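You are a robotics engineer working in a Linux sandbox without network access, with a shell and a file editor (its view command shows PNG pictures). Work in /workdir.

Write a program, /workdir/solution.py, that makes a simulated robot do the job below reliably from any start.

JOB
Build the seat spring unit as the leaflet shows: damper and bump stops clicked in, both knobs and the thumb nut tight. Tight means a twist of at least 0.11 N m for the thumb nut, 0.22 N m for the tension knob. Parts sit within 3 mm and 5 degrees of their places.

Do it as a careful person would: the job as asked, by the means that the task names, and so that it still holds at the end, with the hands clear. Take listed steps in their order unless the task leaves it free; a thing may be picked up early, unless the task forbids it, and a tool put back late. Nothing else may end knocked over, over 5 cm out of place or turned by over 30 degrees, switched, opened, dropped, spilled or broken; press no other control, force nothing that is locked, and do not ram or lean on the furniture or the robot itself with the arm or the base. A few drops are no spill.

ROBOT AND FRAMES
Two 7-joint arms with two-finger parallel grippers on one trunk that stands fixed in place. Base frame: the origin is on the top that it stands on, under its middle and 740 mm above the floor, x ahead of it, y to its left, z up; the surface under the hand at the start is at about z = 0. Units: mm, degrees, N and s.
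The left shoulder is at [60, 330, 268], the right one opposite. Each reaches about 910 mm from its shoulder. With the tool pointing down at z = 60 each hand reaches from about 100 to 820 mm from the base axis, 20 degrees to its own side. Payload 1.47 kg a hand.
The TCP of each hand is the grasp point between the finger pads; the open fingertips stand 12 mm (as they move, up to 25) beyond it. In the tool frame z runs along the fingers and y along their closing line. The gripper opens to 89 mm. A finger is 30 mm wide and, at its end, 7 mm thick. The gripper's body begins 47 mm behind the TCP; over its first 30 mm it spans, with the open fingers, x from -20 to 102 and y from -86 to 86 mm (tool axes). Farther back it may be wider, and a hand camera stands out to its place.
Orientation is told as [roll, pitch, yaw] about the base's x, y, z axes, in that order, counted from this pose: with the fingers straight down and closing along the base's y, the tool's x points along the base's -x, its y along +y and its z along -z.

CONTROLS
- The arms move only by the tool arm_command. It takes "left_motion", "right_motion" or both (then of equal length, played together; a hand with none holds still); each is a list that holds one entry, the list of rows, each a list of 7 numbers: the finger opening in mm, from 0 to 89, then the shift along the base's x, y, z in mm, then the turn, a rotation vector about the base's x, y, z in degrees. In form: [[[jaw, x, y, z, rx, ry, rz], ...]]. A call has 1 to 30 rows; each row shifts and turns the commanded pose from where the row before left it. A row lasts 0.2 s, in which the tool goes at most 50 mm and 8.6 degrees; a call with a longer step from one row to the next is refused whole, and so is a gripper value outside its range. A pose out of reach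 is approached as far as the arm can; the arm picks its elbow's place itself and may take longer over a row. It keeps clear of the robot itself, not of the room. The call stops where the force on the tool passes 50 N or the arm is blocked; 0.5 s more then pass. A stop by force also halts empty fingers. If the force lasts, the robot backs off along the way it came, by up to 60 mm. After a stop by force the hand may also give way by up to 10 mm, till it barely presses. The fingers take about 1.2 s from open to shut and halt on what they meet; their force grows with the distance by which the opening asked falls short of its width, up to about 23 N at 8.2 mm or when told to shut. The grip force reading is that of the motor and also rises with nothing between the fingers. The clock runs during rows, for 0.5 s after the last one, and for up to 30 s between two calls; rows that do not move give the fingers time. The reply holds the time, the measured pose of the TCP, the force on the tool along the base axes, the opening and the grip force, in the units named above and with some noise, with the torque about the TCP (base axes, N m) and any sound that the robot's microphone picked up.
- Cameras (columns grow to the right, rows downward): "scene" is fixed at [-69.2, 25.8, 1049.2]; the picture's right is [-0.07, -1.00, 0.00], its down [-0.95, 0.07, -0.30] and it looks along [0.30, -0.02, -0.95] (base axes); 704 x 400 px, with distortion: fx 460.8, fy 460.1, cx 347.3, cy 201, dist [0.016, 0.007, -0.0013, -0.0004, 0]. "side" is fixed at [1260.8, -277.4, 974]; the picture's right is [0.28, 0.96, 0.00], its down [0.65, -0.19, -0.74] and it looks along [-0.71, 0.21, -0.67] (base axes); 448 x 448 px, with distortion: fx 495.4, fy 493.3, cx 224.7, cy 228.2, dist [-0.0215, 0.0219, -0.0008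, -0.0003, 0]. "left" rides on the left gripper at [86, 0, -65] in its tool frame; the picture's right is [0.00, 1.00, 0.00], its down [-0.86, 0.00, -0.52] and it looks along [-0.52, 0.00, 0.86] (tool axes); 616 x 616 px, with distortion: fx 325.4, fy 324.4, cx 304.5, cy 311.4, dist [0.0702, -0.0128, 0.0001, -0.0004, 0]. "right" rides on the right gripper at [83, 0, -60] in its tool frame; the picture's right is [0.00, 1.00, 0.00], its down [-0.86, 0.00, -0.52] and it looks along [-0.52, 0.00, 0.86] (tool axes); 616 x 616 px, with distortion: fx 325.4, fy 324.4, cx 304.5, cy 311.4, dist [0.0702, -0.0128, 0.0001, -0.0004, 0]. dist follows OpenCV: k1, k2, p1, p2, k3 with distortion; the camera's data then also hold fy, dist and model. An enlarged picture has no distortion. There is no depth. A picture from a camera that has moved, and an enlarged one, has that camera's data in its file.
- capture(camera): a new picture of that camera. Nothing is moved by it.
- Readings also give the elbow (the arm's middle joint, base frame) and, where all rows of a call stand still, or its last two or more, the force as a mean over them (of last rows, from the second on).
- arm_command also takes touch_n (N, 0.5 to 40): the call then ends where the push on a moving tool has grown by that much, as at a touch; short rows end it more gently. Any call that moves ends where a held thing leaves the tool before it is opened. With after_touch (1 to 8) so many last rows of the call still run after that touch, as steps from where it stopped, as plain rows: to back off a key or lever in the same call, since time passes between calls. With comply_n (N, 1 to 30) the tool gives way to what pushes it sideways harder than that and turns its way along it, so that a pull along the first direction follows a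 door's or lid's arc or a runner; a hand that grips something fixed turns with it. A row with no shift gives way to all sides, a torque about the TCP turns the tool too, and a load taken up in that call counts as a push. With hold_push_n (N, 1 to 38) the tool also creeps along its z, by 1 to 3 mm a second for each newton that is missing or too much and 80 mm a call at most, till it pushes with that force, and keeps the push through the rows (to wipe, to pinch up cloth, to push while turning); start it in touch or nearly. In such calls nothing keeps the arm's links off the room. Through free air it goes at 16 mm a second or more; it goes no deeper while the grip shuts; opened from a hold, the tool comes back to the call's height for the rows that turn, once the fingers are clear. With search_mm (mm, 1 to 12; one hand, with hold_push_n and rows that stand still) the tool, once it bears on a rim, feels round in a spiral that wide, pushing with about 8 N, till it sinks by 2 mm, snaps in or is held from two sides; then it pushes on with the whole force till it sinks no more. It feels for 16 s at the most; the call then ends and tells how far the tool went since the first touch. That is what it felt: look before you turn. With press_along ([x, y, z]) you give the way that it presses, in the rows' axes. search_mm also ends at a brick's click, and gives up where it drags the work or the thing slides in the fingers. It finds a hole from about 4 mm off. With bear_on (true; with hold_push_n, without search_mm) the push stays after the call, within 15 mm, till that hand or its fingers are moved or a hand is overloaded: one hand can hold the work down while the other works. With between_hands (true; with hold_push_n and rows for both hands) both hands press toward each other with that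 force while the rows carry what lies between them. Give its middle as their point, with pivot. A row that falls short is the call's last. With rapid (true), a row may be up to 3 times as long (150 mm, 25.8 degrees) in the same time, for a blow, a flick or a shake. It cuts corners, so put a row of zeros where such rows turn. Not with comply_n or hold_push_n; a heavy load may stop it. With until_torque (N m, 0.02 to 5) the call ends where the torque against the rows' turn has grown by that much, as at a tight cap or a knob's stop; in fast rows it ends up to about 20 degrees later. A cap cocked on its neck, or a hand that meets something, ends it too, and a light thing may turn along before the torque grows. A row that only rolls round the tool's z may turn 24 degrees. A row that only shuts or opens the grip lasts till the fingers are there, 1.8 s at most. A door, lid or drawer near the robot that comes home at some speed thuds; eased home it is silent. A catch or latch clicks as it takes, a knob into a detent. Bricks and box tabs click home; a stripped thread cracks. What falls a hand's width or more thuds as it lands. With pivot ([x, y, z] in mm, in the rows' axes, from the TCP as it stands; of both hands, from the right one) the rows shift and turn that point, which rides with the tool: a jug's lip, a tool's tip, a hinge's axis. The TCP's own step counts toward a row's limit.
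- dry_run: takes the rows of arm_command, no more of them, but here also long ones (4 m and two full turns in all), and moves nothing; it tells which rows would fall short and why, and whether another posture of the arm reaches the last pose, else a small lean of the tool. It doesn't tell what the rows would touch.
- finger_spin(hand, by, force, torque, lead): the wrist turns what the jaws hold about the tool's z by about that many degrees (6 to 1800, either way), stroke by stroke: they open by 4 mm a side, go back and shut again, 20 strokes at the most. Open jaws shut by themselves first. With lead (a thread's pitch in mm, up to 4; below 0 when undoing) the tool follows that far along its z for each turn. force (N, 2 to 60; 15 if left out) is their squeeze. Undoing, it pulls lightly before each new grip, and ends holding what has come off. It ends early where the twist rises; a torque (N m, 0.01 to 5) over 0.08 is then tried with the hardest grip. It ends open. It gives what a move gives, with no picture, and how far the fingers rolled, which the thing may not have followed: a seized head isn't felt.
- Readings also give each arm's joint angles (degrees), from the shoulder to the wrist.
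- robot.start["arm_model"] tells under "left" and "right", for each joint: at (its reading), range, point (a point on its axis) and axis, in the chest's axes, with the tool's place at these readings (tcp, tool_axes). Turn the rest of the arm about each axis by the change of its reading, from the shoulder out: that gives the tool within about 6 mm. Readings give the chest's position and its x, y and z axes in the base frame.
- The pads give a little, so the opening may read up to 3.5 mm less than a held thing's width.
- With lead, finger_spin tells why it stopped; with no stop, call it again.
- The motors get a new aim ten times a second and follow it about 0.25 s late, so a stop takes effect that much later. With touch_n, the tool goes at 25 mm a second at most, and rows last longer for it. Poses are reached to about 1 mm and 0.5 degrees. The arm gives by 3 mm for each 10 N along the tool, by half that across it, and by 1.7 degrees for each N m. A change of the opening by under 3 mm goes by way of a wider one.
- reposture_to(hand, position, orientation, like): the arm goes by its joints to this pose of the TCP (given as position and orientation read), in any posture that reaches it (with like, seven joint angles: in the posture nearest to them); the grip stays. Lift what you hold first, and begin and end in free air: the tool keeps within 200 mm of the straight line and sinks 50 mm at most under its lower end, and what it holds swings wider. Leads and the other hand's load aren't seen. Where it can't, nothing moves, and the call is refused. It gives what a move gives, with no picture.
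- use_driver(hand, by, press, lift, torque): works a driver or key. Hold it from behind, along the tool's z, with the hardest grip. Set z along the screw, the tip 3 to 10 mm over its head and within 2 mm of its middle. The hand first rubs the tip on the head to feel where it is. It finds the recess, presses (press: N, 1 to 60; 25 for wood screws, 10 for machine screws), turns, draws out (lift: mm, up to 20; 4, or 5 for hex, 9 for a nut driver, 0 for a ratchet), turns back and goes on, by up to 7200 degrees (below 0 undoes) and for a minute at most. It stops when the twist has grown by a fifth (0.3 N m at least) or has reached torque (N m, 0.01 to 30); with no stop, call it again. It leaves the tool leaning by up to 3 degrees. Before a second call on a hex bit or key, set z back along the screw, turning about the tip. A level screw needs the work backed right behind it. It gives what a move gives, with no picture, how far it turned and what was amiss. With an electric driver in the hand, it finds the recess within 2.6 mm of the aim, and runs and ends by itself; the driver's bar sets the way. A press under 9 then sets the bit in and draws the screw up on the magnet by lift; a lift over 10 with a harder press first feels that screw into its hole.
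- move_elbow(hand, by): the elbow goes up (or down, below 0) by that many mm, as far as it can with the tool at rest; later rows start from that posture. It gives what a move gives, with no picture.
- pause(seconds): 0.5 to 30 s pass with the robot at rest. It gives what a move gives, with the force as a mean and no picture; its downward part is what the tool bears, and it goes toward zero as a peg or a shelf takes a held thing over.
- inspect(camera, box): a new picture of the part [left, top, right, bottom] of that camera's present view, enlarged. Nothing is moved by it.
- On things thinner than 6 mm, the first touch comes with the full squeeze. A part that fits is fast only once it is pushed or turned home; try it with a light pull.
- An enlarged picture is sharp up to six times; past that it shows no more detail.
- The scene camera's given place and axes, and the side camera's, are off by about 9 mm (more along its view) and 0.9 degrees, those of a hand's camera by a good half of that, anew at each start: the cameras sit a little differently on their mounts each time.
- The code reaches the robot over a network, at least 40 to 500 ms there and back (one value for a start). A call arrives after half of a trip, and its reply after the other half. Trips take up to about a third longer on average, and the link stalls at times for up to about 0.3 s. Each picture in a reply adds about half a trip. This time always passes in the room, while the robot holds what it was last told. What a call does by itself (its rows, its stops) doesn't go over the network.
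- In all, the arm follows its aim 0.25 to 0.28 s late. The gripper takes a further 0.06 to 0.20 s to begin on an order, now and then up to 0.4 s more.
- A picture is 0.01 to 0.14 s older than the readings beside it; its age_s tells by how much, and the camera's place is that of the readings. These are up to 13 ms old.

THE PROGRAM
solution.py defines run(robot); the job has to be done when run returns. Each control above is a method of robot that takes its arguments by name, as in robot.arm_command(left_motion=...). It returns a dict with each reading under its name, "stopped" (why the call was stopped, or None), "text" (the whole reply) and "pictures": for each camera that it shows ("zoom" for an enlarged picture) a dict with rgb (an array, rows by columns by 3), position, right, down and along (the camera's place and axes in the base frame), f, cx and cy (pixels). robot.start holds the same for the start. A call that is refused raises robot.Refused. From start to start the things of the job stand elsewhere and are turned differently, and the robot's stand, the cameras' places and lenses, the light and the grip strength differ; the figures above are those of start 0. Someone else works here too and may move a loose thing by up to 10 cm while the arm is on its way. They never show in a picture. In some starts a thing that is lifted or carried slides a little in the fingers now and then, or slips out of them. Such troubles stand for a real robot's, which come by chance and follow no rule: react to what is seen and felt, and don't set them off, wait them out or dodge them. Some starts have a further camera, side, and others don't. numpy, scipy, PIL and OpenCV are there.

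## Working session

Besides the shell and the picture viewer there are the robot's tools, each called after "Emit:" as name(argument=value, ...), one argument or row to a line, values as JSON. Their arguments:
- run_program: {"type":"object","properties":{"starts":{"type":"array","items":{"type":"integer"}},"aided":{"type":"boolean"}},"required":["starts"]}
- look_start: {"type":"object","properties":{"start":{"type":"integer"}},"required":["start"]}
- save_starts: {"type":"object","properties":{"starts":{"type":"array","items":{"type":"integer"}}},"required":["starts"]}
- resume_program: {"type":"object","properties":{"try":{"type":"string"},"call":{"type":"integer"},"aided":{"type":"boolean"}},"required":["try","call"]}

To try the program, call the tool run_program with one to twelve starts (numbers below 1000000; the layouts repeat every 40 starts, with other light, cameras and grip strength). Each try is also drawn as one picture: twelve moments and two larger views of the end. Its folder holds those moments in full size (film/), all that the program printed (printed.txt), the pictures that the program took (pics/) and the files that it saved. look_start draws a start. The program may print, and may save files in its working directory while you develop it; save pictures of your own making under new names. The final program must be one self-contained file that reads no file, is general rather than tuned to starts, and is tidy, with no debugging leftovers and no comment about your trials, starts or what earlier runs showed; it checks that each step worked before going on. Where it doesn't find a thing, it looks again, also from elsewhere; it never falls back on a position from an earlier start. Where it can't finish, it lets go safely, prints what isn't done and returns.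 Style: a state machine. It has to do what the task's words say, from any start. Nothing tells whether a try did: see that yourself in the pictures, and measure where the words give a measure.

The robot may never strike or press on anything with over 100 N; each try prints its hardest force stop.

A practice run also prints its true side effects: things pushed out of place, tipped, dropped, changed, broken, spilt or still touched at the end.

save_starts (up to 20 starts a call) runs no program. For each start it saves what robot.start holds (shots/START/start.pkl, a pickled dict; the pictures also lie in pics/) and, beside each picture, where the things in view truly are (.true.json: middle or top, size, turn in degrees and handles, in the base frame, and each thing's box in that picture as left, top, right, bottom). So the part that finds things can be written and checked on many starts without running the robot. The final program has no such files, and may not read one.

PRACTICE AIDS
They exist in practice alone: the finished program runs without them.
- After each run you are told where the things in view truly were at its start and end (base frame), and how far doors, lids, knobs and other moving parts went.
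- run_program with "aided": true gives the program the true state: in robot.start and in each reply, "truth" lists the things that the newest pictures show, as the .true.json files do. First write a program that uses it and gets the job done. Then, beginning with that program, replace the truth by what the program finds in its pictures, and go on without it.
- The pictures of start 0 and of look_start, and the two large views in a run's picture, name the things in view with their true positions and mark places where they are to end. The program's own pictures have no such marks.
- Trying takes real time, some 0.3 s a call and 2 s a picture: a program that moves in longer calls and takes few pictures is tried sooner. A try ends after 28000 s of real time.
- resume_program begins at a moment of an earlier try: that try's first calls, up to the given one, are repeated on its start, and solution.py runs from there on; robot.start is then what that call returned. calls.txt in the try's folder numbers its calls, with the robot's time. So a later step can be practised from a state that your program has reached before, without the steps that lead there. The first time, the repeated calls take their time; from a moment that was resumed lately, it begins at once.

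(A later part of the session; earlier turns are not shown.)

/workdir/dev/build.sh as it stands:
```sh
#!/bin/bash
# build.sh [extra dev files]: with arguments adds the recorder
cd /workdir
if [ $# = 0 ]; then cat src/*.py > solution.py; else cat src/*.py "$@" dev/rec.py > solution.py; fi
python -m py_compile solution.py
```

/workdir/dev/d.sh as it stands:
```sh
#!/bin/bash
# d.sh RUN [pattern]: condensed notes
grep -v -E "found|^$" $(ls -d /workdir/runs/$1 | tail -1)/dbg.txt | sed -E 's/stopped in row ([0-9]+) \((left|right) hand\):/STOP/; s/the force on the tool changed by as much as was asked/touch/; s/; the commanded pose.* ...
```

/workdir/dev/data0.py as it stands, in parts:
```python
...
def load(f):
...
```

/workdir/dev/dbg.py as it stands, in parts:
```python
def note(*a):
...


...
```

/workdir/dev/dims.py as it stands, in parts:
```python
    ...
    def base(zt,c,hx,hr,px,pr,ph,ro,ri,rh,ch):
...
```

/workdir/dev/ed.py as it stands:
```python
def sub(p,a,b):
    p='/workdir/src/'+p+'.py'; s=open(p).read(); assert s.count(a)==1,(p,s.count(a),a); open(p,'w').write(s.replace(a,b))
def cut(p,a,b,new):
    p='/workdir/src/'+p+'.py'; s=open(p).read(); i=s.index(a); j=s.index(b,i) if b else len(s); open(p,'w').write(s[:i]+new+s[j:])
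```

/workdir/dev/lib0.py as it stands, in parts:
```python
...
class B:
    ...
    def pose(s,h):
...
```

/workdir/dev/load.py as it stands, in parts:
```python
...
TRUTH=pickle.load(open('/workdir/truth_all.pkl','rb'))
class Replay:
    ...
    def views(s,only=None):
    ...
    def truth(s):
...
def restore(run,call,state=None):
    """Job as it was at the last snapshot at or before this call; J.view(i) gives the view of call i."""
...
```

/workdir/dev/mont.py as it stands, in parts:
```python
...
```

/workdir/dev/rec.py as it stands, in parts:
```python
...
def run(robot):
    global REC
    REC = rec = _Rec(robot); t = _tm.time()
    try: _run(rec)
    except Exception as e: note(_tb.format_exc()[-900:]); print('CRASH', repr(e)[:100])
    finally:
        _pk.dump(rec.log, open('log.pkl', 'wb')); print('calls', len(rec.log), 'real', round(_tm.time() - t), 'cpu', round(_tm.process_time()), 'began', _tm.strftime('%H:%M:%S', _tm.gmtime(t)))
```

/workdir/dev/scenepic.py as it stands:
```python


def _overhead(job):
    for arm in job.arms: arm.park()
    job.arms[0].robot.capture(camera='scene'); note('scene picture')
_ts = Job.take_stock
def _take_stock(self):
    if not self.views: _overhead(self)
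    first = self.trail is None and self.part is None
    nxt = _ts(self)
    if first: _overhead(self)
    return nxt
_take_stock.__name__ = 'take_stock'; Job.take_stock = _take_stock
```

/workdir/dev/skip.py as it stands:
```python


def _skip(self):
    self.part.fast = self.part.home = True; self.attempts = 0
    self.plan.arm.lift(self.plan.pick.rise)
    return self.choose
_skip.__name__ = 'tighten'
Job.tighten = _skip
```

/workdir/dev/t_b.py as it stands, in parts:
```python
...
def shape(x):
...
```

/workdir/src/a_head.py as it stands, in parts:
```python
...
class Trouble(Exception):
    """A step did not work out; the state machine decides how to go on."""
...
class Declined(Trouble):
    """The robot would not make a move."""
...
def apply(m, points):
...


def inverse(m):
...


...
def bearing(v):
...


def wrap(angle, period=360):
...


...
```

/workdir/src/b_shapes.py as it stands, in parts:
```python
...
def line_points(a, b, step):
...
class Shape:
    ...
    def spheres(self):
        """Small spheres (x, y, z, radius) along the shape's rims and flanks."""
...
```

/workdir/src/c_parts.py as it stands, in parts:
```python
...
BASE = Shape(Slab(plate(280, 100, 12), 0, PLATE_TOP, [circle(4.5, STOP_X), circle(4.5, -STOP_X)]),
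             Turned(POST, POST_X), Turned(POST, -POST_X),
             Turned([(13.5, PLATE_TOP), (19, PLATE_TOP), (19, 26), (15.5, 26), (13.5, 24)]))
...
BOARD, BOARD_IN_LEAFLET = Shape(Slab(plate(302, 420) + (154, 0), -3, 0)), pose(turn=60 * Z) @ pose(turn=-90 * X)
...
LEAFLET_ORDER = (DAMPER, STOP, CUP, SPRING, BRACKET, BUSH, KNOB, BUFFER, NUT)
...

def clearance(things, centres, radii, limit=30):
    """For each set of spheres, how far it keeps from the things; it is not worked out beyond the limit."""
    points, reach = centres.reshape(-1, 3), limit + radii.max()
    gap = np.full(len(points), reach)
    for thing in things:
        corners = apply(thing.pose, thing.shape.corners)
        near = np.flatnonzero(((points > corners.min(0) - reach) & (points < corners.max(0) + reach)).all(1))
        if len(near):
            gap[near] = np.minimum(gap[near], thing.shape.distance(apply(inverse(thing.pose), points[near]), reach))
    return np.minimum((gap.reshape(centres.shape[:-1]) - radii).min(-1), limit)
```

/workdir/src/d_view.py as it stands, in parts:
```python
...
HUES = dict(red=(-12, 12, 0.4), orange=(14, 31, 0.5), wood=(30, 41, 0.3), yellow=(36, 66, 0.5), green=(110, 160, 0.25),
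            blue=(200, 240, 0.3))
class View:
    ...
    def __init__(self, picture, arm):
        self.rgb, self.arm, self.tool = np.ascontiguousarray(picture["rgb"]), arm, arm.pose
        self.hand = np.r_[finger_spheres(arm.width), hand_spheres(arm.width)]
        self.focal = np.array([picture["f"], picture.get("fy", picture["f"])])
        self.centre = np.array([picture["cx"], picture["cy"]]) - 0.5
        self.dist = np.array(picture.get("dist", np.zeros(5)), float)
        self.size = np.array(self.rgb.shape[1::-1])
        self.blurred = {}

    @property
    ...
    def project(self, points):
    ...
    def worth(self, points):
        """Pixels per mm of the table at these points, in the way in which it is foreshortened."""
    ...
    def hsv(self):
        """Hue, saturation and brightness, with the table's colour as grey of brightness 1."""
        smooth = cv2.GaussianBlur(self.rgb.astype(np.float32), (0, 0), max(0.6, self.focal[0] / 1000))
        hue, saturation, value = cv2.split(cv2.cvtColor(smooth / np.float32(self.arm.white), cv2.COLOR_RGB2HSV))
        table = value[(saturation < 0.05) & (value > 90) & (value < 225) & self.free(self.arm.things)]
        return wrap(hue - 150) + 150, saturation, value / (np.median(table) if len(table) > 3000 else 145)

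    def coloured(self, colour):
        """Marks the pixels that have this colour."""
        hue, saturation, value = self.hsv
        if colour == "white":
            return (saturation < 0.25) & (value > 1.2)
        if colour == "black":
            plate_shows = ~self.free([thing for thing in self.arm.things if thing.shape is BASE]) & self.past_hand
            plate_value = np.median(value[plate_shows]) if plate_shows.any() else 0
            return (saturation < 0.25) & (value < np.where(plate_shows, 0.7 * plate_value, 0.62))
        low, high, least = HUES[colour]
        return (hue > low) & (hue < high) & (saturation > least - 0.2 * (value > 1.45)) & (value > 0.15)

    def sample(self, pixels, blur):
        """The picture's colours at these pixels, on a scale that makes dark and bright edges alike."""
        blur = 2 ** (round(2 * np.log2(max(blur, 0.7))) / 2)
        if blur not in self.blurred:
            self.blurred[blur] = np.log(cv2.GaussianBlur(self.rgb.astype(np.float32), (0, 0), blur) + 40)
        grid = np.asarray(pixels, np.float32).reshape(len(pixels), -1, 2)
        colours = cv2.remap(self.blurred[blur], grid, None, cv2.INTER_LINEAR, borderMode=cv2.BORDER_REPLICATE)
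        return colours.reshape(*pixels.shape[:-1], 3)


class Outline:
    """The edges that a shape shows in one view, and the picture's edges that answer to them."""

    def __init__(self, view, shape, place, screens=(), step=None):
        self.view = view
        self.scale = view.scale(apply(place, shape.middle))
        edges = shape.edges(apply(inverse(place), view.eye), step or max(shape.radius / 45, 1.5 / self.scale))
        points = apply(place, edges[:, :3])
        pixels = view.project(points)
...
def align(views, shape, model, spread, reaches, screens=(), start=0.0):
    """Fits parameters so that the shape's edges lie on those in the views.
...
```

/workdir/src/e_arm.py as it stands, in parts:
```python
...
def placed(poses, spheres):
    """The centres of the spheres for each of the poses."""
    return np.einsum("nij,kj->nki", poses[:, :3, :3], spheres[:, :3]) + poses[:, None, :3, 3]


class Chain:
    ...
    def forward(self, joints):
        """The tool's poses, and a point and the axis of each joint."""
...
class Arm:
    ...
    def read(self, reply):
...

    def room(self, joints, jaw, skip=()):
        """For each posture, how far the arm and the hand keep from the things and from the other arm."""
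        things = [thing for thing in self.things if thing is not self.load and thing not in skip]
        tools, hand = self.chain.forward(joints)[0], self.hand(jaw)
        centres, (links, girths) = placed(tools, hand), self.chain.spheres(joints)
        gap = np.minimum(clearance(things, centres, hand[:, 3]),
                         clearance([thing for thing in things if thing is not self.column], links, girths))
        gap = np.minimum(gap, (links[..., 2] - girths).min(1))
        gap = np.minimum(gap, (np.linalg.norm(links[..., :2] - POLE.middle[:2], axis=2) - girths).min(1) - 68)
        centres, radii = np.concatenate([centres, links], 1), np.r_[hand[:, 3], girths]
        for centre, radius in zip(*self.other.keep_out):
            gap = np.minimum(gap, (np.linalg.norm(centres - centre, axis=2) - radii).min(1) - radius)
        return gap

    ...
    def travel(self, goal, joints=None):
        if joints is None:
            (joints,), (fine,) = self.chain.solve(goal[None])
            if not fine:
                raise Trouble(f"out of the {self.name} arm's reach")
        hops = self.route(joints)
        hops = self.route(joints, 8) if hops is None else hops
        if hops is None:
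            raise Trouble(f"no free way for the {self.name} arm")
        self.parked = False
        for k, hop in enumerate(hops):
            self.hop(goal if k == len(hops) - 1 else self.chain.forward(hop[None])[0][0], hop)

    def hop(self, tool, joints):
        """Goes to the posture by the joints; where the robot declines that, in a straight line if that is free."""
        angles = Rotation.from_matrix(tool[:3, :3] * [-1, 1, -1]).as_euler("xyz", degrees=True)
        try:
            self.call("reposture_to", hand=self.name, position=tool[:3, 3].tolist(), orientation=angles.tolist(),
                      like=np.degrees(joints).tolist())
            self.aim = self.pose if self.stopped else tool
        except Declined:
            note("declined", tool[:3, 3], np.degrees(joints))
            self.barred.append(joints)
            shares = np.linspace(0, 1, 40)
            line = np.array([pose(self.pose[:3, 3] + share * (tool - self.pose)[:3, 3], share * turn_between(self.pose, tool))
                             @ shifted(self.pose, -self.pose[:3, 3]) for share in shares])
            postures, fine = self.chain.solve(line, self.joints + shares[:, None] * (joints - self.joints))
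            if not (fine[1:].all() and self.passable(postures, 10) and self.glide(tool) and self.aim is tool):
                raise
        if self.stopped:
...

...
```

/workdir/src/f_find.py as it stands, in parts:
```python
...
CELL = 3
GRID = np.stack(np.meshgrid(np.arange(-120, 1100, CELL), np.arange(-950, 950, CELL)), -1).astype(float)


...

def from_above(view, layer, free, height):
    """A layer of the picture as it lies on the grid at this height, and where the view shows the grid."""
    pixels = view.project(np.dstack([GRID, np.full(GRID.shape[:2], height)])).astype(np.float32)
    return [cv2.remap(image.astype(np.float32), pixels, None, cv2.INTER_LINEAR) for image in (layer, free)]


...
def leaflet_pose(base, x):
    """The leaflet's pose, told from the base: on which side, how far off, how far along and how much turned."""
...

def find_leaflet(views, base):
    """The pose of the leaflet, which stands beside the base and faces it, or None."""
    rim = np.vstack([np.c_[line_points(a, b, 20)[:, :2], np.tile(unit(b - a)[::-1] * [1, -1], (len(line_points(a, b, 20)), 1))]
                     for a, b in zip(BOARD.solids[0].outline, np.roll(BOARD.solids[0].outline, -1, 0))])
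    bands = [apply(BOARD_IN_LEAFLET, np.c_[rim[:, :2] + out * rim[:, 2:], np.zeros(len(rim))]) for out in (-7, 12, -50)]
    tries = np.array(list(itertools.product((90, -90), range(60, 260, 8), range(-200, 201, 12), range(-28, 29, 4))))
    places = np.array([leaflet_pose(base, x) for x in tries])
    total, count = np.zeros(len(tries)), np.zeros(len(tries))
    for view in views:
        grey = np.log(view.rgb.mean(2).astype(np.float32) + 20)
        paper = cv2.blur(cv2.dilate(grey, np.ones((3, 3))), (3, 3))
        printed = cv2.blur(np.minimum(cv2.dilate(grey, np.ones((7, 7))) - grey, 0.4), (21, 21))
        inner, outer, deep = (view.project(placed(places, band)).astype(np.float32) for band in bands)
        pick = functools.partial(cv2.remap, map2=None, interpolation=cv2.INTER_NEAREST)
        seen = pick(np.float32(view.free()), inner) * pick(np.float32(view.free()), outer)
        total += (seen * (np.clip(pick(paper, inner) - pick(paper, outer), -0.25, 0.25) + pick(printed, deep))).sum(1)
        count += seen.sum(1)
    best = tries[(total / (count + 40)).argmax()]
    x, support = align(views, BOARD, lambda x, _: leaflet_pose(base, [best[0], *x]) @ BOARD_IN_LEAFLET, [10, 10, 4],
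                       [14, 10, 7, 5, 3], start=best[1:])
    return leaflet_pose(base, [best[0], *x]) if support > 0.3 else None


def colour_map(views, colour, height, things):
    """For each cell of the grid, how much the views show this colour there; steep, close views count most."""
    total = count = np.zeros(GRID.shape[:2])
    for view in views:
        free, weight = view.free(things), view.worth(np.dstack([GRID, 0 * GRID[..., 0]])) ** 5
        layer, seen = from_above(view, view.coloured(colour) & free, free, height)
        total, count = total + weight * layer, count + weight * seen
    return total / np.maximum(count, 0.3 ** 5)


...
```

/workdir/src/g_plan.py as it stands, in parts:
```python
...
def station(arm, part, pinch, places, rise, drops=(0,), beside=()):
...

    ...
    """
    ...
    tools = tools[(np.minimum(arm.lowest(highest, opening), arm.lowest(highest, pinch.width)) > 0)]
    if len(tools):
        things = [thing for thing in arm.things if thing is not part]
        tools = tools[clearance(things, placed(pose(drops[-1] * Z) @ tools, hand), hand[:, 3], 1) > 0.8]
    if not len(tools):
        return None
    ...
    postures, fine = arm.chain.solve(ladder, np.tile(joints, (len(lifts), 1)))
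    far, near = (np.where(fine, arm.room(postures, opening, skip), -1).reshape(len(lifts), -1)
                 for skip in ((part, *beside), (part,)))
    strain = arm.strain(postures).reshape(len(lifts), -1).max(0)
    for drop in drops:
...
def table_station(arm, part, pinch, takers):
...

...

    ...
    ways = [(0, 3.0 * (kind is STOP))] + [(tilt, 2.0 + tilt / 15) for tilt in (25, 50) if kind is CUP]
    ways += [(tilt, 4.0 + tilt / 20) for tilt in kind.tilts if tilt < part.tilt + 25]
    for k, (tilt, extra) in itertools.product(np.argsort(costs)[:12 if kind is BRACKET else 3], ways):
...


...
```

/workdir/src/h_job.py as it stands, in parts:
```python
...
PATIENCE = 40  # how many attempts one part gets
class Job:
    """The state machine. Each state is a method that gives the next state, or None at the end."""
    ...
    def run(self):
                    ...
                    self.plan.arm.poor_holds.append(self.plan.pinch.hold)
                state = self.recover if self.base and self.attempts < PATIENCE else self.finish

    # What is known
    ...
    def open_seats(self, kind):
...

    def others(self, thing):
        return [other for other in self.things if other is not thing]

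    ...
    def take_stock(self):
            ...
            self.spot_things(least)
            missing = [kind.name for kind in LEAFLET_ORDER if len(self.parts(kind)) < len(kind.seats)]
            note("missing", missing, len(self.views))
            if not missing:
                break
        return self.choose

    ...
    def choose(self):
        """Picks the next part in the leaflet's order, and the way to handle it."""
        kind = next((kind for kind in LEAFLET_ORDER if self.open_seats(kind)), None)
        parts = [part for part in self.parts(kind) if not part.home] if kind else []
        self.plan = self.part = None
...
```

```bash
cd /workdir; export OMP_NUM_THREADS=1; cat dev/replay.py dev/t_prof.py | head -60; python - <<'E'
exec(open('/workdir/dev/load.py').read())
R=Replay('015_start10')
print([(t['name'],t['centre']) for t in R.truth() if 'buffer' in t['name']][:3])
print([(t['name'],t['centre']) for t in TRUTH[10] if 'buffer' in t['name']])
print([(t['name'],t['centre']) for t in pickle.load(open('extra.pkl','rb')).get(10,[])])
E
grep -n -E "found|again" runs/015_start10/dbg.txt | head -30; dev/d.sh 015_start10 150 | sed -n 1,12p
```

```text
"""Runs the job against a recorded log until the log ends or it departs; leaves J and the traceback's locals."""
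import sys; sys.path.insert(0,'/workdir/dev')
from load import *
import load, traceback
def replay(n,verbose=False):
    R=Replay(n); J=Job(R)
    if verbose: load.note=lambda *a: print(R.i,*a)
    try: J.run()
    except Exception as e:
        F={}; tb=e.__traceback__
        while tb: F[tb.tb_frame.f_code.co_name]=tb.tb_frame.f_locals; tb=tb.tb_next
        print(R.i,repr(e)[:200]); return R,J,F
    return R,J,{}
import sys; sys.path.insert(0,'dev')
from load import *
from scipy.optimize import least_squares
R=Replay('010_start8'); D=pickle.load(open(R.d+'/poses.pkl','rb')); V={v.i:v for v in R.views(only={d[2] for d in D})}
for d in D: R.arms[d[4]].mount=d[5]
def fit(nm,prof,fixed_h=(0,)):
    prof=np.array(prof,float); p0=prof.copy(); items=[]
    for tag,n,i,P,_,_ in D:
        if n!=nm or i not in V or i in(118,123,147): continue
        P=P.copy()
        if angle_between(P[:3,2],Z)<6: c=apply(P,[0,0,prof[:,1].max()/2]); P=pose(c-[0,0,prof[:,1].max()/2])
        items.append([V[i],P,np.zeros(3),[2,2,.02] if tag=='seen' else [2,2,1]])
    for reach in(1.5,1.2,.9,.7,.5,.4):
        sh=turned(*prof); obs=[]
        for v,P,x,_ in items:
            o=Outline(v,sh,shifted(P,x)); off,st=o.match(reach); rh=np.c_[np.hypot(*o.points[:,:2].T),o.points[:,2]]; run=np.roll(prof,-1,0)-prof
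            s=np.clip(((rh[:,None]-prof)*run).sum(2)/(run**2).sum(1),0,1); k=np.linalg.norm(rh[:,None]-prof-s[...,None]*run,axis=2).argmin(1)
            obs.append((o,off,st,k,s[np.arange(len(k)),k][:,None],unit(o.points[:,:2])))
        def res(z):
            q=z[:prof.size].reshape(-1,2); out=[((q-p0)/np.where(p0==0,.001,1.)).ravel()]
            for j,((v,P,_,sg),(o,off,st,k,s,u)) in enumerate(zip(items,obs)):
                x=z[prof.size+3*j:][:3]; rh=q[k]*(1-s)+np.roll(q,-1,0)[k]*s
                px=v.project(apply(shifted(P,x),np.c_[u*rh[:,:1],rh[:,1]])); m=(((px-o.pixels)*o.normals).sum(1)-off)/o.scale
                out+=[st*np.tanh(m/(reach/2))*reach/2/.15,x/sg]
            return np.concatenate(out)
        z=least_squares(res,np.r_[prof.ravel(),np.concatenate([it[2] for it in items])]).x
        prof=z[:prof.size].reshape(-1,2).copy(); prof[p0==0]=0
        for j,it in enumerate(items): it[2]=z[prof.size+3*j:][:3]
    print(nm,prof.round(1).tolist(),[(it[0].i,it[2].round(1).tolist()) for it in items])
fit('bump stop',[(0,0),(3,0),(3.9,1.2),(3.9,8),(12,8),(12,28.5),(8,45),(5.5,47),(0,47)])
fit('guide bush',[(5.8,0),(8.8,0),(9.8,2),(9.8,14),(15,14),(15,27),(14,28),(5.8,28)])
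for k in(DAMPER,CUP,SPRING,BUFFER,NUT): fit(k.name,k.shape.solids[0].profile)
print({t['name']:t['size'] for t in TRUTH[8]})
[('rubber buffer', [209.0, -159.0, 6.0])]
[]
[('spring unit base', [396.0, -74.0, 64.0]), ('seat bracket', [215.0, -128.0, 24.0]), ('spring cup', [275.0, 114.0, 10.0]), ('coil spring', [411.0, 116.0, 36.0]), ('guide bush', [486.0, -145.0, 14.0]), ('damper', [453.0, -411.0, 55.0]), ('thumb nut', [249.0, -494.0, 9.0]), ('bump stop', [531.0, -350.0, 24.0]), ('tension knob', [57.0, -229.0, 12.0]), ('parts rack', [421.0, -359.0, 9.0]), ('leaflet', [628.0, -81.0, 133.0]), ('bracket rest', [247.0, -90.0, 6.0])]
5:[58 153s] found rack [ 420.7 -359.3    9. ] 0 0
6:[58 153s] found bracket [ 214.5 -127.9   24. ] 0 0.75
7:[58 153s] found rest [246.9 -90.5   6. ] 0 0
8:[58 153s] found spring [411.5 116.2  36. ] 0 0.88
9:[58 153s] found spring [267.9 374.8  36. ] 0 0.85
10:[58 153s] found spring cup [274.8 114.4   9.5] 0 0.93
11:[58 153s] found spring cup [ 98.9 212.9   9.5] 0 0.81
12:[58 153s] found damper [ 452.4 -410.8   55. ] 0 0.81
13:[58 153s] found tension knob [ 311.8 -295.5   11.6] 0 0.9
14:[58 153s] found tension knob [  57.3 -229.3   11.6] 0 0.76
15:[58 153s] found bump stop [ 531.6 -349.5   23.5] 0 0.89
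16:[58 153s] found bump stop [ 540.6 -435.    23.5] 0 0.87
17:[58 153s] found thumb nut [ 248.5 -494.4    8.5] 0 0.84
18:[58 153s] found guide bush [ 486.3 -145.4   14. ] 0 0.86
19:[58 153s] found guide bush [ 396.3 -542.4   14. ] 0 0.85
43:[126 296s] searched [ 0.3 -0.5  0.1] [-0.2  0.1 -1. ] stopped in row 2 (right hand): it sank and bears again, or is held from two sides; the commanded pose is now the measured one snap
69:[195 423s] found spring cup [ 43.3 241.5   9.5] 0 0.91
77:[261 559s] TROUBLE approach reposture_to was refused: it found no way there; nothing moved
79:[271 575s] found spring cup [ 43.8 241.5   9.5] 0 0.9
88:[341 727s] found spring cup [ 43.7 241.7   9.5] 0 0.89
97:[414 888s] found spring cup [ 43.8 241.1   9.5] 0 0.9
106:[482 1037s] found spring cup [ 43.6 241.2   9.5] 0 0.88
115:[547 1171s] found spring cup [ 43.3 241.8   9.5] 0 0.91
124:[617 1321s] found spring cup [ 43.4 241.3   9.5] 0 0.91
133:[692 1475s] found spring cup [ 43.6 241.3   9.5] 0 0.9
142:[754 1611s] found spring cup [ 43.7 241.3   9.5] 0 0.9
151:[829 1765s] found spring cup [ 43.6 241.1   9.5] 0 0.92
[15 26s] leaflet (array([625.8, -83.5, 0.]), -0.9183251217295232)
[25 62s] calibrated right 0.89 [395.9 -74. 0.] 87.32
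[37 87s] calibrated left 0.87 [396.1 -74. 0.] 87.39
[37 87s] leaflet (array([637.9, -87.1, 0.]), 1.9520161486909309)
[58 153s] missing ['rubber buffer'] 18
[84 227s] missing ['rubber buffer'] 24
[86 231s] scene picture
[86 231s] plan damper right 0 2.2 lean 0 drop 0
[90 239s] seen [452.3 -411.3 -0.] [-0.1 -0.6 -0.] 0 0.83
[94 246s] gripped 25.6 [0.2 -0.3 -0.8]
[98 251s] held [-0.4 0.1 0.4] [0.1 0.1 -0.] 0.92 25.6
[99 251s] base support 0.89
```

```bash
cd /workdir; export OMP_NUM_THREADS=1; cat > dev/prof.py <<'E'
import sys,resource,cProfile,pstats
exec(open('/workdir/dev/load.py').read())
for f in ('skip','scenepic'): exec(open(f'/workdir/dev/{f}.py').read())
R=Replay(sys.argv[1]); J=Job(R); pr=cProfile.Profile(); t=time.process_time()
try: pr.runcall(J.run)
except AssertionError as e: print('departed',e)
print('calls',R.i,'cpu',time.process_time()-t,'rss',resource.getrusage(resource.RUSAGE_SELF).ru_maxrss//1024)
s=pstats.Stats(pr); s.sort_stats('cumtime')
for fn in s.fcn_list[:62]:
    cc,nc,tt,ct,_=s.stats[fn]; print(f"{fn[2][:28]:28s} {fn[0][-12:]}:{fn[1]:<4d} n={nc:7d} own={tt:6.1f} cum={ct:6.1f}")
E
python dev/prof.py 015_start6
```

```text
calls 346 cpu 178.187150806 rss 696
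run                          src/h_job.py:18   n=      1 own=   0.0 cum= 177.2
choose                       src/h_job.py:203  n=     19 own=   0.0 cum=  72.5
make_plan                    rc/g_plan.py:282  n=     19 own=   0.0 cum=  72.1
plan_mounting                rc/g_plan.py:200  n=     19 own=   0.0 cum=  72.1
station                      rc/g_plan.py:139  n=    788 own=   0.2 cum=  45.7
_take_stock                  <string>:7    n=      1 own=   0.0 cum=  39.1
take_stock                   src/h_job.py:109  n=      1 own=   0.0 cum=  39.0
spot_leaflet                 src/h_job.py:90   n=      2 own=   0.0 cum=  37.4
find_leaflet                 rc/f_find.py:122  n=      2 own=   0.7 cum=  37.4
spot_things                  src/h_job.py:155  n=      1 own=   0.0 cum=  36.1
clearance                    c/c_parts.py:102  n=  24739 own=   5.2 cum=  32.8
<genexpr>                    rc/f_find.py:134  n=     64 own=   0.1 cum=  32.4
calibrate_cameras            src/h_job.py:96   n=      1 own=   0.0 cum=  32.1
room                         src/e_arm.py:193  n=   1066 own=   1.8 cum=  30.8
find_parts                   rc/f_find.py:344  n=      9 own=   0.0 cum=  30.7
seat_station                 rc/g_plan.py:191  n=    299 own=   0.0 cum=  30.1
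<genexpr>                    rc/g_plan.py:159  n=   1395 own=   0.0 cum=  28.8
promising                    rc/g_plan.py:106  n=    519 own=   0.0 cum=  26.3
project                      rc/d_view.py:45   n=  17592 own=   0.1 cum=  26.0
solve                        src/e_arm.py:60   n=   2031 own=   5.4 cum=  25.7
align                        rc/d_view.py:179  n=    158 own=   0.4 cum=  24.1
pixels                       rc/d_view.py:36   n=  41576 own=  19.6 cum=  23.1
distance                     /b_shapes.py:118  n=  29242 own=   1.7 cum=  21.0
judged                       rc/f_find.py:222  n=     95 own=   0.0 cum=  20.7
polygon_distance             /b_shapes.py:4    n=  62871 own=  14.3 cum=  20.5
refine                       rc/f_find.py:195  n=    116 own=   0.0 cum=  18.8
spots                        rc/f_find.py:155  n=     11 own=   0.0 cum=  18.1
placed                       src/e_arm.py:33   n=   4607 own=   1.4 cum=  18.0
<method 'reduce' of 'numpy.u ~:0    n=1222489 own=  18.0 cum=  18.0
__init__                     rc/d_view.py:133  n=   1810 own=   0.4 cum=  17.3
einsum                       insumfunc.py:1057 n=   4607 own=   0.0 cum=  16.6
<built-in method numpy._core ~:0    n=   4607 own=  16.6 cum=  16.6
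pick_station                 rc/g_plan.py:177  n=    489 own=   0.0 cum=  16.1
survey                       src/h_job.py:71   n=      1 own=   0.0 cum=  15.6
families                     rc/g_plan.py:84   n=      9 own=   0.1 cum=  14.4
colour_map                   rc/f_find.py:145  n=     11 own=   1.0 cum=  13.5
distance                     /b_shapes.py:85   n=  11690 own=   0.4 cum=  13.0
examine                      rc/f_find.py:249  n=     24 own=   0.0 cum=  12.4
forward                      src/e_arm.py:48   n=  34496 own=   9.2 cum=  12.2
only_pads_touch              rc/g_plan.py:47   n=   8140 own=   0.1 cum=  11.8
ease                         src/e_arm.py:346  n=    532 own=   0.0 cum=  11.8
hides                        /b_shapes.py:127  n=  39012 own=   2.0 cum=  11.4
distance                     /b_shapes.py:47   n=  35658 own=   0.7 cum=  10.6
<built-in method builtins.al ~:0    n=  63606 own=   0.1 cum=  10.1
edges                        /b_shapes.py:141  n=   1810 own=   0.1 cum=   9.4
<genexpr>                    rc/g_plan.py:49   n=  29798 own=   0.1 cum=   9.3
from_above                   rc/f_find.py:13   n=    191 own=   0.0 cum=   7.8
norm                         g/_linalg.py:2623 n= 260607 own=   2.3 cum=   7.5
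hides                        c/c_parts.py:97   n=  37202 own=   0.1 cum=   7.3
examine_bracket              rc/f_find.py:282  n=      3 own=   0.0 cum=   6.6
overlap                      rc/f_find.py:169  n=    139 own=   0.3 cum=   6.6
apply                        rc/a_head.py:44   n= 268377 own=   6.1 cum=   6.2
contrast                     rc/d_view.py:146  n=   1984 own=   0.9 cum=   5.8
approach                     src/h_job.py:237  n=     17 own=   0.0 cum=   5.7
find_furniture               rc/f_find.py:312  n=      2 own=   0.0 cum=   5.5
__getitem__                  icks_impl.py:344  n= 167301 own=   3.7 cum=   5.4
route                        src/e_arm.py:269  n=     80 own=   0.0 cum=   5.2
_all                         /_methods.py:66   n= 191817 own=   0.1 cum=   5.1
<method 'all' of 'numpy.ndar ~:0    n= 139193 own=   0.1 cum=   5.1
free                         rc/d_view.py:87   n=   1128 own=   0.2 cum=   5.0
pose                         rc/a_head.py:36   n= 242522 own=   1.4 cum=   4.7
calibrate                    rc/f_find.py:69   n=      4 own=   0.0 cum=   4.4
```

```bash
cd /workdir; export OMP_NUM_THREADS=1; python - <<'E'
exec(open('dev/ed.py').read())
sub('e_arm','''    return np.einsum("nij,kj->nki", poses[:, :3, :3], spheres[:, :3]) + poses[:, None, :3, 3]''','''    return spheres[:, :3] @ poses[:, :3, :3].transpose(0, 2, 1) + poses[:, None, :3, 3]''')
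# blurred cache
sub('d_view','''        self.blurred = {}
''','')
cut('d_view','''    def sample(self''','''class Outline''','''    @functools.lru_cache(14)
    def blurred(self, blur):
        return np.log(cv2.GaussianBlur(self.rgb.astype(np.float32), (0, 0), blur) + 40)

    def sample(self, pixels, blur):
        """The picture's colours at these pixels, on a scale that makes dark and bright edges alike."""
        picture = self.blurred(2 ** (round(2 * np.log2(max(blur, 0.7))) / 2))
        grid = np.asarray(pixels, np.float32).reshape(len(pixels), -1, 2)
        colours = cv2.remap(picture, grid, None, cv2.INTER_LINEAR, borderMode=cv2.BORDER_REPLICATE)
        return colours.reshape(*pixels.shape[:-1], 3)


''')
cut('d_view','''    def coloured(self''','''    @functools.lru_cache(14)''','''    @functools.lru_cache(40)
    def coloured(self, colour):
        """Marks the pixels that have this colour."""
        hue, saturation, value = self.hsv
        if colour == "white":
            return (saturation < 0.25) & (value > 1.2)
        if colour == "black":
            plate_shows = ~self.free([thing for thing in self.arm.things if thing.shape is BASE]) & self.past_hand
            plate_value = np.median(value[plate_shows]) if plate_shows.any() else 0
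            return (saturation < 0.25) & (value < np.where(plate_shows, 0.7 * plate_value, 0.62))
        low, high, least = HUES[colour]
        return (hue > low) & (hue < high) & (saturation > least - 0.2 * (value > 1.45)) & (value > 0.15)

''')
sub('d_view','''        return wrap(hue - 150) + 150, saturation, value / (np.median(table) if len(table) > 3000 else 145)''','''        return np.float16([wrap(hue - 150) + 150, saturation, value / (np.median(table) if len(table) > 3000 else 145)])''')
sub('d_view','''        hue, saturation, value = self.hsv
        if colour''','''        hue, saturation, value = np.float32(self.hsv)
        if colour''')
# coarse grid projection
sub('f_find','''GRID = np.stack(np.meshgrid(np.arange(-120, 1100, CELL), np.arange(-950, 950, CELL)), -1).astype(float)
''','''GRID = np.stack(np.meshgrid(np.arange(-120, 1104, CELL), np.arange(-950, 958, CELL)), -1).astype(float)
COARSE_GRID = cv2.resize(GRID, None, fx=0.25, fy=0.25, interpolation=cv2.INTER_AREA)
''')
sub('f_find','''def from_above(view, layer, free, height):
    """A layer of the picture as it lies on the grid at this height, and where the view shows the grid."""
    pixels = view.project(np.dstack([GRID, np.full(GRID.shape[:2], height)])).astype(np.float32)
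''','''def on_grid(measure, height):
    """A smooth measure of the grid's points at this height."""
    coarse = measure(np.dstack([COARSE_GRID, np.full(COARSE_GRID.shape[:2], height)]))
    return cv2.resize(np.float32(coarse), GRID.shape[1::-1])


def from_above(view, layer, free, height):
    """A layer of the picture as it lies on the grid at this height, and where the view shows the grid."""
    pixels = on_grid(view.project, height)
''')
sub('f_find','''view.worth(np.dstack([GRID, 0 * GRID[..., 0]])) ** 5''','''on_grid(view.worth, 0) ** 5''')
sub('f_find','''    total = count = np.zeros(GRID.shape[:2])
''','''    total = count = np.zeros(GRID.shape[:2], np.float32)
''')
cut('f_find','''def find_leaflet''','''def colour_map''','''def find_leaflet(views, base):
    """The pose of the leaflet, which stands beside the base and faces it, or None."""
    corners = BOARD.solids[0].outline
    rim = np.vstack([line_points(a, b, 20) for a, b in zip(corners, np.roll(corners, -1, 0))])
    outward = rim[:, :1:-1] * [1, -1]
    bands = [apply(BOARD_IN_LEAFLET, np.c_[rim[:, :2] + out * outward, 0 * rim[:, 0]]) for out in (-7, 12, -50)]
    pick = functools.partial(cv2.remap, map2=None, interpolation=cv2.INTER_NEAREST)

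    def likeliest(*ranges):
        """Bright paper inside the rim and print farther in speak for a pose."""
        tries = np.array(list(itertools.product(*ranges)))
        places = np.array([leaflet_pose(base, x) for x in tries])
        points, total, count = [placed(places, band) for band in bands], 0, 0
        for view in views:
            grey, free = np.log(view.rgb.mean(2).astype(np.float32) + 20), np.float32(view.free())
            paper = cv2.blur(cv2.dilate(grey, np.ones((3, 3))), (3, 3))
            printed = cv2.blur(np.minimum(cv2.dilate(grey, np.ones((7, 7))) - grey, 0.4), (21, 21))
            inner, outer, deep = (np.float32(view.project(band)) for band in points)
            seen = pick(free, inner) * pick(free, outer)
            step = np.clip(pick(paper, inner) - pick(paper, outer), -0.25, 0.25)
            total, count = total + (seen * (step + pick(printed, deep))).sum(1), count + seen.sum(1)
        return tries[(total / (count + 40)).argmax()]

    side, *x = likeliest((90, -90), range(60, 260, 14), range(-200, 201, 25), range(-28, 29, 7))
    side, *x = likeliest([side], *(middle + step * np.arange(-4, 5) for middle, step in zip(x, (6, 10, 3))))
    x, support = align(views, BOARD, lambda x, _: leaflet_pose(base, [side, *x]) @ BOARD_IN_LEAFLET, [10, 10, 4],
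                       [14, 10, 7, 5, 3], start=np.array(x))
    return leaflet_pose(base, [side, *x]) if support > 0.3 else None


''')
E
cat > dev/t_leaf.py <<'E'
import sys
exec(open('/workdir/dev/load.py').read())
for d in sorted(glob.glob(f'/workdir/runs/{sys.argv[1]}')):
    if not os.path.exists(d+'/log.pkl'): continue
    J=restore(d,10000,'take_stock') if 0 else None
    R=Replay(d); S=pickle.load(open(d+'/snap.pkl','rb'))[0]; J=restore(d,S['call'])
    T=[t for t in R.truth()+list(TRUTH[R.layout]) if t['name']=='leaflet']
    out=[]
    for V in (J.views[:4],J.views):
        t=time.time(); p=find_leaflet(V,J.base.pose); out.append(None if p is None else (apply(p,96.5*X)[:2],round(bearing(p[:,0])),round(time.time()-t,1)))
    print(d[-8:],T and (T[0]['centre'][:2],T[0]['yaw']),out)
E
python dev/t_leaf.py '015*'
```

```text
_start10 ([628.0, -81.0], -91.0) [(array([628.1, -82.3]), -1, 1.7), (array([628.4, -82.6]), -1, 3.7)]
_start12 ([594.0, -292.0], -179.0) [(array([ 592.9, -291.6]), -89, 1.8), (array([ 593. , -291.8]), -89, 4.2)]
_start14 ([589.0, 100.0], -90.0) [(array([589. , 101.9]), 0, 1.6), (array([588.7, 101.2]), 0, 3.7)]
5_start6 ([639.0, 50.0], -90.0) [(array([638.4,  49.4]), 0, 1.5), (array([638.6,  49.4]), 0, 3.9)]
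5_start9 ([642.0, -265.0], -89.0) [(array([ 641.7, -264.6]), 2, 1.5), (array([ 642.2, -264.5]), 1, 3.8)]
```

```bash
cd /workdir; export OMP_NUM_THREADS=1; python dev/prof.py 015_start6 | head -48
```

```text
calls 346 cpu 133.66766004299998 rss 380
run                          src/h_job.py:18   n=      1 own=   0.0 cum= 133.1
choose                       src/h_job.py:203  n=     19 own=   0.0 cum=  68.7
make_plan                    rc/g_plan.py:282  n=     19 own=   0.0 cum=  68.2
plan_mounting                rc/g_plan.py:200  n=     19 own=   0.0 cum=  68.2
station                      rc/g_plan.py:139  n=    788 own=   0.2 cum=  43.5
clearance                    c/c_parts.py:102  n=  24739 own=   5.2 cum=  32.3
_take_stock                  <string>:7    n=      1 own=   0.0 cum=  30.3
take_stock                   src/h_job.py:109  n=      1 own=   0.0 cum=  30.3
room                         src/e_arm.py:193  n=   1066 own=   1.8 cum=  29.3
seat_station                 rc/g_plan.py:191  n=    299 own=   0.0 cum=  28.6
<genexpr>                    rc/g_plan.py:159  n=   1395 own=   0.0 cum=  27.3
spot_things                  src/h_job.py:155  n=      1 own=   0.0 cum=  26.5
solve                        src/e_arm.py:60   n=   2031 own=   5.4 cum=  25.6
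align                        rc/d_view.py:181  n=    158 own=   0.5 cum=  25.5
promising                    rc/g_plan.py:106  n=    519 own=   0.0 cum=  24.8
find_parts                   rc/f_find.py:358  n=      9 own=   0.0 cum=  21.5
distance                     /b_shapes.py:118  n=  29242 own=   1.7 cum=  21.4
polygon_distance             /b_shapes.py:4    n=  62871 own=  14.7 cum=  21.0
judged                       rc/f_find.py:236  n=     95 own=   0.0 cum=  20.6
refine                       rc/f_find.py:209  n=    116 own=   0.0 cum=  19.4
__init__                     rc/d_view.py:135  n=   1810 own=   0.4 cum=  17.9
<method 'reduce' of 'numpy.u ~:0    n=1221340 own=  17.1 cum=  17.1
pick_station                 rc/g_plan.py:177  n=    489 own=   0.0 cum=  15.3
distance                     /b_shapes.py:85   n=  11690 own=   0.4 cum=  13.7
families                     rc/g_plan.py:84   n=      9 own=   0.1 cum=  13.4
forward                      src/e_arm.py:48   n=  34496 own=   9.2 cum=  12.1
hides                        /b_shapes.py:127  n=  39012 own=   2.0 cum=  11.5
ease                         src/e_arm.py:346  n=    532 own=   0.0 cum=  11.2
only_pads_touch              rc/g_plan.py:47   n=   8140 own=   0.1 cum=  11.1
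distance                     /b_shapes.py:47   n=  35658 own=   0.6 cum=  10.4
edges                        /b_shapes.py:141  n=   1810 own=   0.1 cum=  10.0
spots                        rc/f_find.py:169  n=     11 own=   0.0 cum=   9.7
calibrate_cameras            src/h_job.py:96   n=      1 own=   0.0 cum=   9.6
<built-in method builtins.al ~:0    n=  63590 own=   0.1 cum=   9.4
examine                      rc/f_find.py:263  n=     24 own=   0.0 cum=   9.1
examine_bracket              rc/f_find.py:296  n=      3 own=   0.0 cum=   8.7
<genexpr>                    rc/g_plan.py:49   n=  29798 own=   0.1 cum=   8.6
norm                         g/_linalg.py:2623 n= 260583 own=   2.3 cum=   7.6
hides                        c/c_parts.py:97   n=  37202 own=   0.1 cum=   7.0
survey                       src/h_job.py:71   n=      1 own=   0.0 cum=   6.6
contrast                     rc/d_view.py:148  n=   1984 own=   0.9 cum=   6.3
pixels                       rc/d_view.py:35   n=  40837 own=   4.2 cum=   6.0
project                      rc/d_view.py:44   n=  17640 own=   0.1 cum=   6.0
approach                     src/h_job.py:237  n=     17 own=   0.0 cum=   5.7
__getitem__                  icks_impl.py:344  n= 167285 own=   3.8 cum=   5.5
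spot_leaflet                 src/h_job.py:90   n=      2 own=   0.0 cum=   5.5
find_leaflet                 rc/f_find.py:129  n=      2 own=   0.0 cum=   5.5
```

```bash
cd /workdir; export OMP_NUM_THREADS=1; python - <<'E'
exec(open('dev/ed.py').read())
sub('d_view','lru_cache(14)','lru_cache(8)')
sub('d_view','lru_cache(40)','lru_cache(24)')
# quicker station
sub('e_arm','''    def room(self, joints, jaw, skip=()):
        """For each posture, how far the arm and the hand keep from the things and from the other arm."""
        things = [thing for thing in self.things if thing is not self.load and thing not in skip]
        tools, hand = self.chain.forward(joints)[0], self.hand(jaw)
        centres, (links, girths) = placed(tools, hand), self.chain.spheres(joints)
        gap = np.minimum(clearance(things, centres, hand[:, 3]),
''','''    def room(self, joints, jaw, things=None, limit=30):
        """For each posture, how far the arm and the hand keep from the things and from the other arm."""
        things = [thing for thing in (self.things if things is None else things) if thing is not self.load]
        tools, hand = self.chain.forward(joints)[0], self.hand(jaw)
        centres, (links, girths) = placed(tools, hand), self.chain.spheres(joints)
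        gap = np.minimum(clearance(things, centres, hand[:, 3], limit),
''')
sub('e_arm','''links, girths))
        gap = np.minimum(gap, (links''','''links, girths, limit))
        gap = np.minimum(gap, (links''')
sub('g_plan','''    far, near = (np.where(fine, arm.room(postures, opening, skip), -1).reshape(len(lifts), -1)
                 for skip in ((part, *beside), (part,)))
''','''    far = np.where(fine, arm.room(postures, opening, [thing for thing in things if thing not in beside]), -1)
    near = np.minimum(far, arm.room(postures, opening, [thing for thing in things if thing in beside], 8))
    far, near = far.reshape(len(lifts), -1), near.reshape(len(lifts), -1)
''')
sub('g_plan','''    if len(tools):
        things = [thing for thing in arm.things if thing is not part]
''','''    things = [thing for thing in arm.things if thing is not part]
    if len(tools):
''')
cut('c_parts','def clearance(',None,'''def clearance(things, centres, radii, limit=30):
    """For each set of spheres, how far it keeps from the things; it is not worked out beyond the limit."""
    points, sizes = centres.reshape(-1, 3), np.broadcast_to(radii, centres.shape[:-1]).ravel()
    gap, reach = np.full(len(points), float(limit)), limit + radii.max()
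    low, high = points.min(0, initial=np.inf) - reach, points.max(0, initial=-np.inf) + reach
    for thing in things:
        corners = apply(thing.pose, thing.shape.corners)
        least, most = corners.min(0), corners.max(0)
        if (least < high).all() and (most > low).all():
            outside = np.maximum(np.maximum(least - points, points - most), 0)
            near = np.flatnonzero((outside ** 2) @ np.ones(3) < (limit + sizes) ** 2)
            if len(near):
                distance = thing.shape.distance(apply(inverse(thing.pose), points[near]), limit + sizes[near].max())
                gap[near] = np.minimum(gap[near], distance - sizes[near])
    return gap.reshape(centres.shape[:-1]).min(-1)
''')
# searching only as long as the next part is missing
sub('h_job','''            missing = [kind.name for kind in LEAFLET_ORDER if len(self.parts(kind)) < len(kind.seats)]
            note("missing", missing, len(self.views))
            if not missing:
                break
''','''            missing = [kind for kind in LEAFLET_ORDER if len(self.parts(kind)) < len(kind.seats)]
            note("missing", [kind.name for kind in missing], len(self.views))
            if not missing or reach > 300 and self.trail is not None and self.next_kind() not in missing:
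                break
''')
sub('h_job','''    def others(self, thing):''','''    def next_kind(self):
        return next((kind for kind in LEAFLET_ORDER if self.open_seats(kind)), None)

    def others(self, thing):''')
sub('h_job','''        kind = next((kind for kind in LEAFLET_ORDER if self.open_seats(kind)), None)
        parts =''','''        kind = self.next_kind()
        parts =''')
# declined moves
sub('e_arm','''                raise Trouble(f"out of the {self.name} arm's reach")''','''                raise Declined(f"out of the {self.name} arm's reach")''')
sub('e_arm','''            raise Trouble(f"no free way for the {self.name} arm")''','''            self.barred.append(joints)
            raise Declined(f"no free way for the {self.name} arm")''')
sub('h_job','''                state = self.recover if self.base and self.attempts < PATIENCE else self.finish
''','''                if not self.base or self.attempts > PATIENCE:
                    state = self.finish
                elif isinstance(trouble, Declined) and state in (self.approach, self.carry):
                    state = self.adapt if self.plan.arm.load else self.choose
                else:
                    state = self.recover
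''')
sub('g_plan','''    ways += [(tilt, 4.0 + tilt / 20) for tilt in kind.tilts if tilt < part.tilt + 25]''','''    ways += [(tilt, 4.0 + tilt / 20 + 20 * (tilt > part.tilt + 25)) for tilt in kind.tilts
             if tilt < part.tilt + 25 or arm.load]''')
E
python dev/prof.py 015_start6 | head -12; python dev/t_plan.py 10 32 12 7
```

```text
calls 346 cpu 121.65669276599999 rss 302
run                          src/h_job.py:18   n=      1 own=   0.0 cum= 122.2
choose                       src/h_job.py:211  n=     19 own=   0.0 cum=  54.8
make_plan                    rc/g_plan.py:284  n=     19 own=   0.0 cum=  54.6
plan_mounting                rc/g_plan.py:201  n=     19 own=   0.0 cum=  54.6
_take_stock                  <string>:7    n=      1 own=   0.0 cum=  34.5
take_stock                   src/h_job.py:117  n=      1 own=   0.0 cum=  34.5
spot_things                  src/h_job.py:163  n=      1 own=   0.0 cum=  30.9
station                      rc/g_plan.py:139  n=    788 own=   0.2 cum=  28.0
align                        rc/d_view.py:181  n=    158 own=   0.5 cum=  27.1
promising                    rc/g_plan.py:106  n=    519 own=   0.0 cum=  26.4
solve                        src/e_arm.py:60   n=   2031 own=   5.3 cum=  25.6
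10 cup l 6.4(t38) | knob r 6.3(t30) 20s
32 cup l 6.1(t38) | bracket l 8.9(t10) | bush r 5.8(t24) | nut r 5.8(t38) 13s
12 cup l 7.2(t38) | cup l 7.4(t45) | spin r 7.7(t4) 12s
7 cup l 6.1(t38) | spring r 26.6(t24) | spin r 7.7(t4) 43s
```

```bash
cd /workdir; dev/build.sh dev/dbg.py dev/skip.py dev/scenepic.py; sed -i "s/'cpu', round(_tm.process_time())/'cpu', round(_tm.process_time()), 'MB', __import__('resource').getrusage(0).ru_maxrss \/\/ 1024/" dev/rec.py; dev/build.sh dev/dbg.py dev/skip.py dev/scenepic.py
```

```text
(no output)
```

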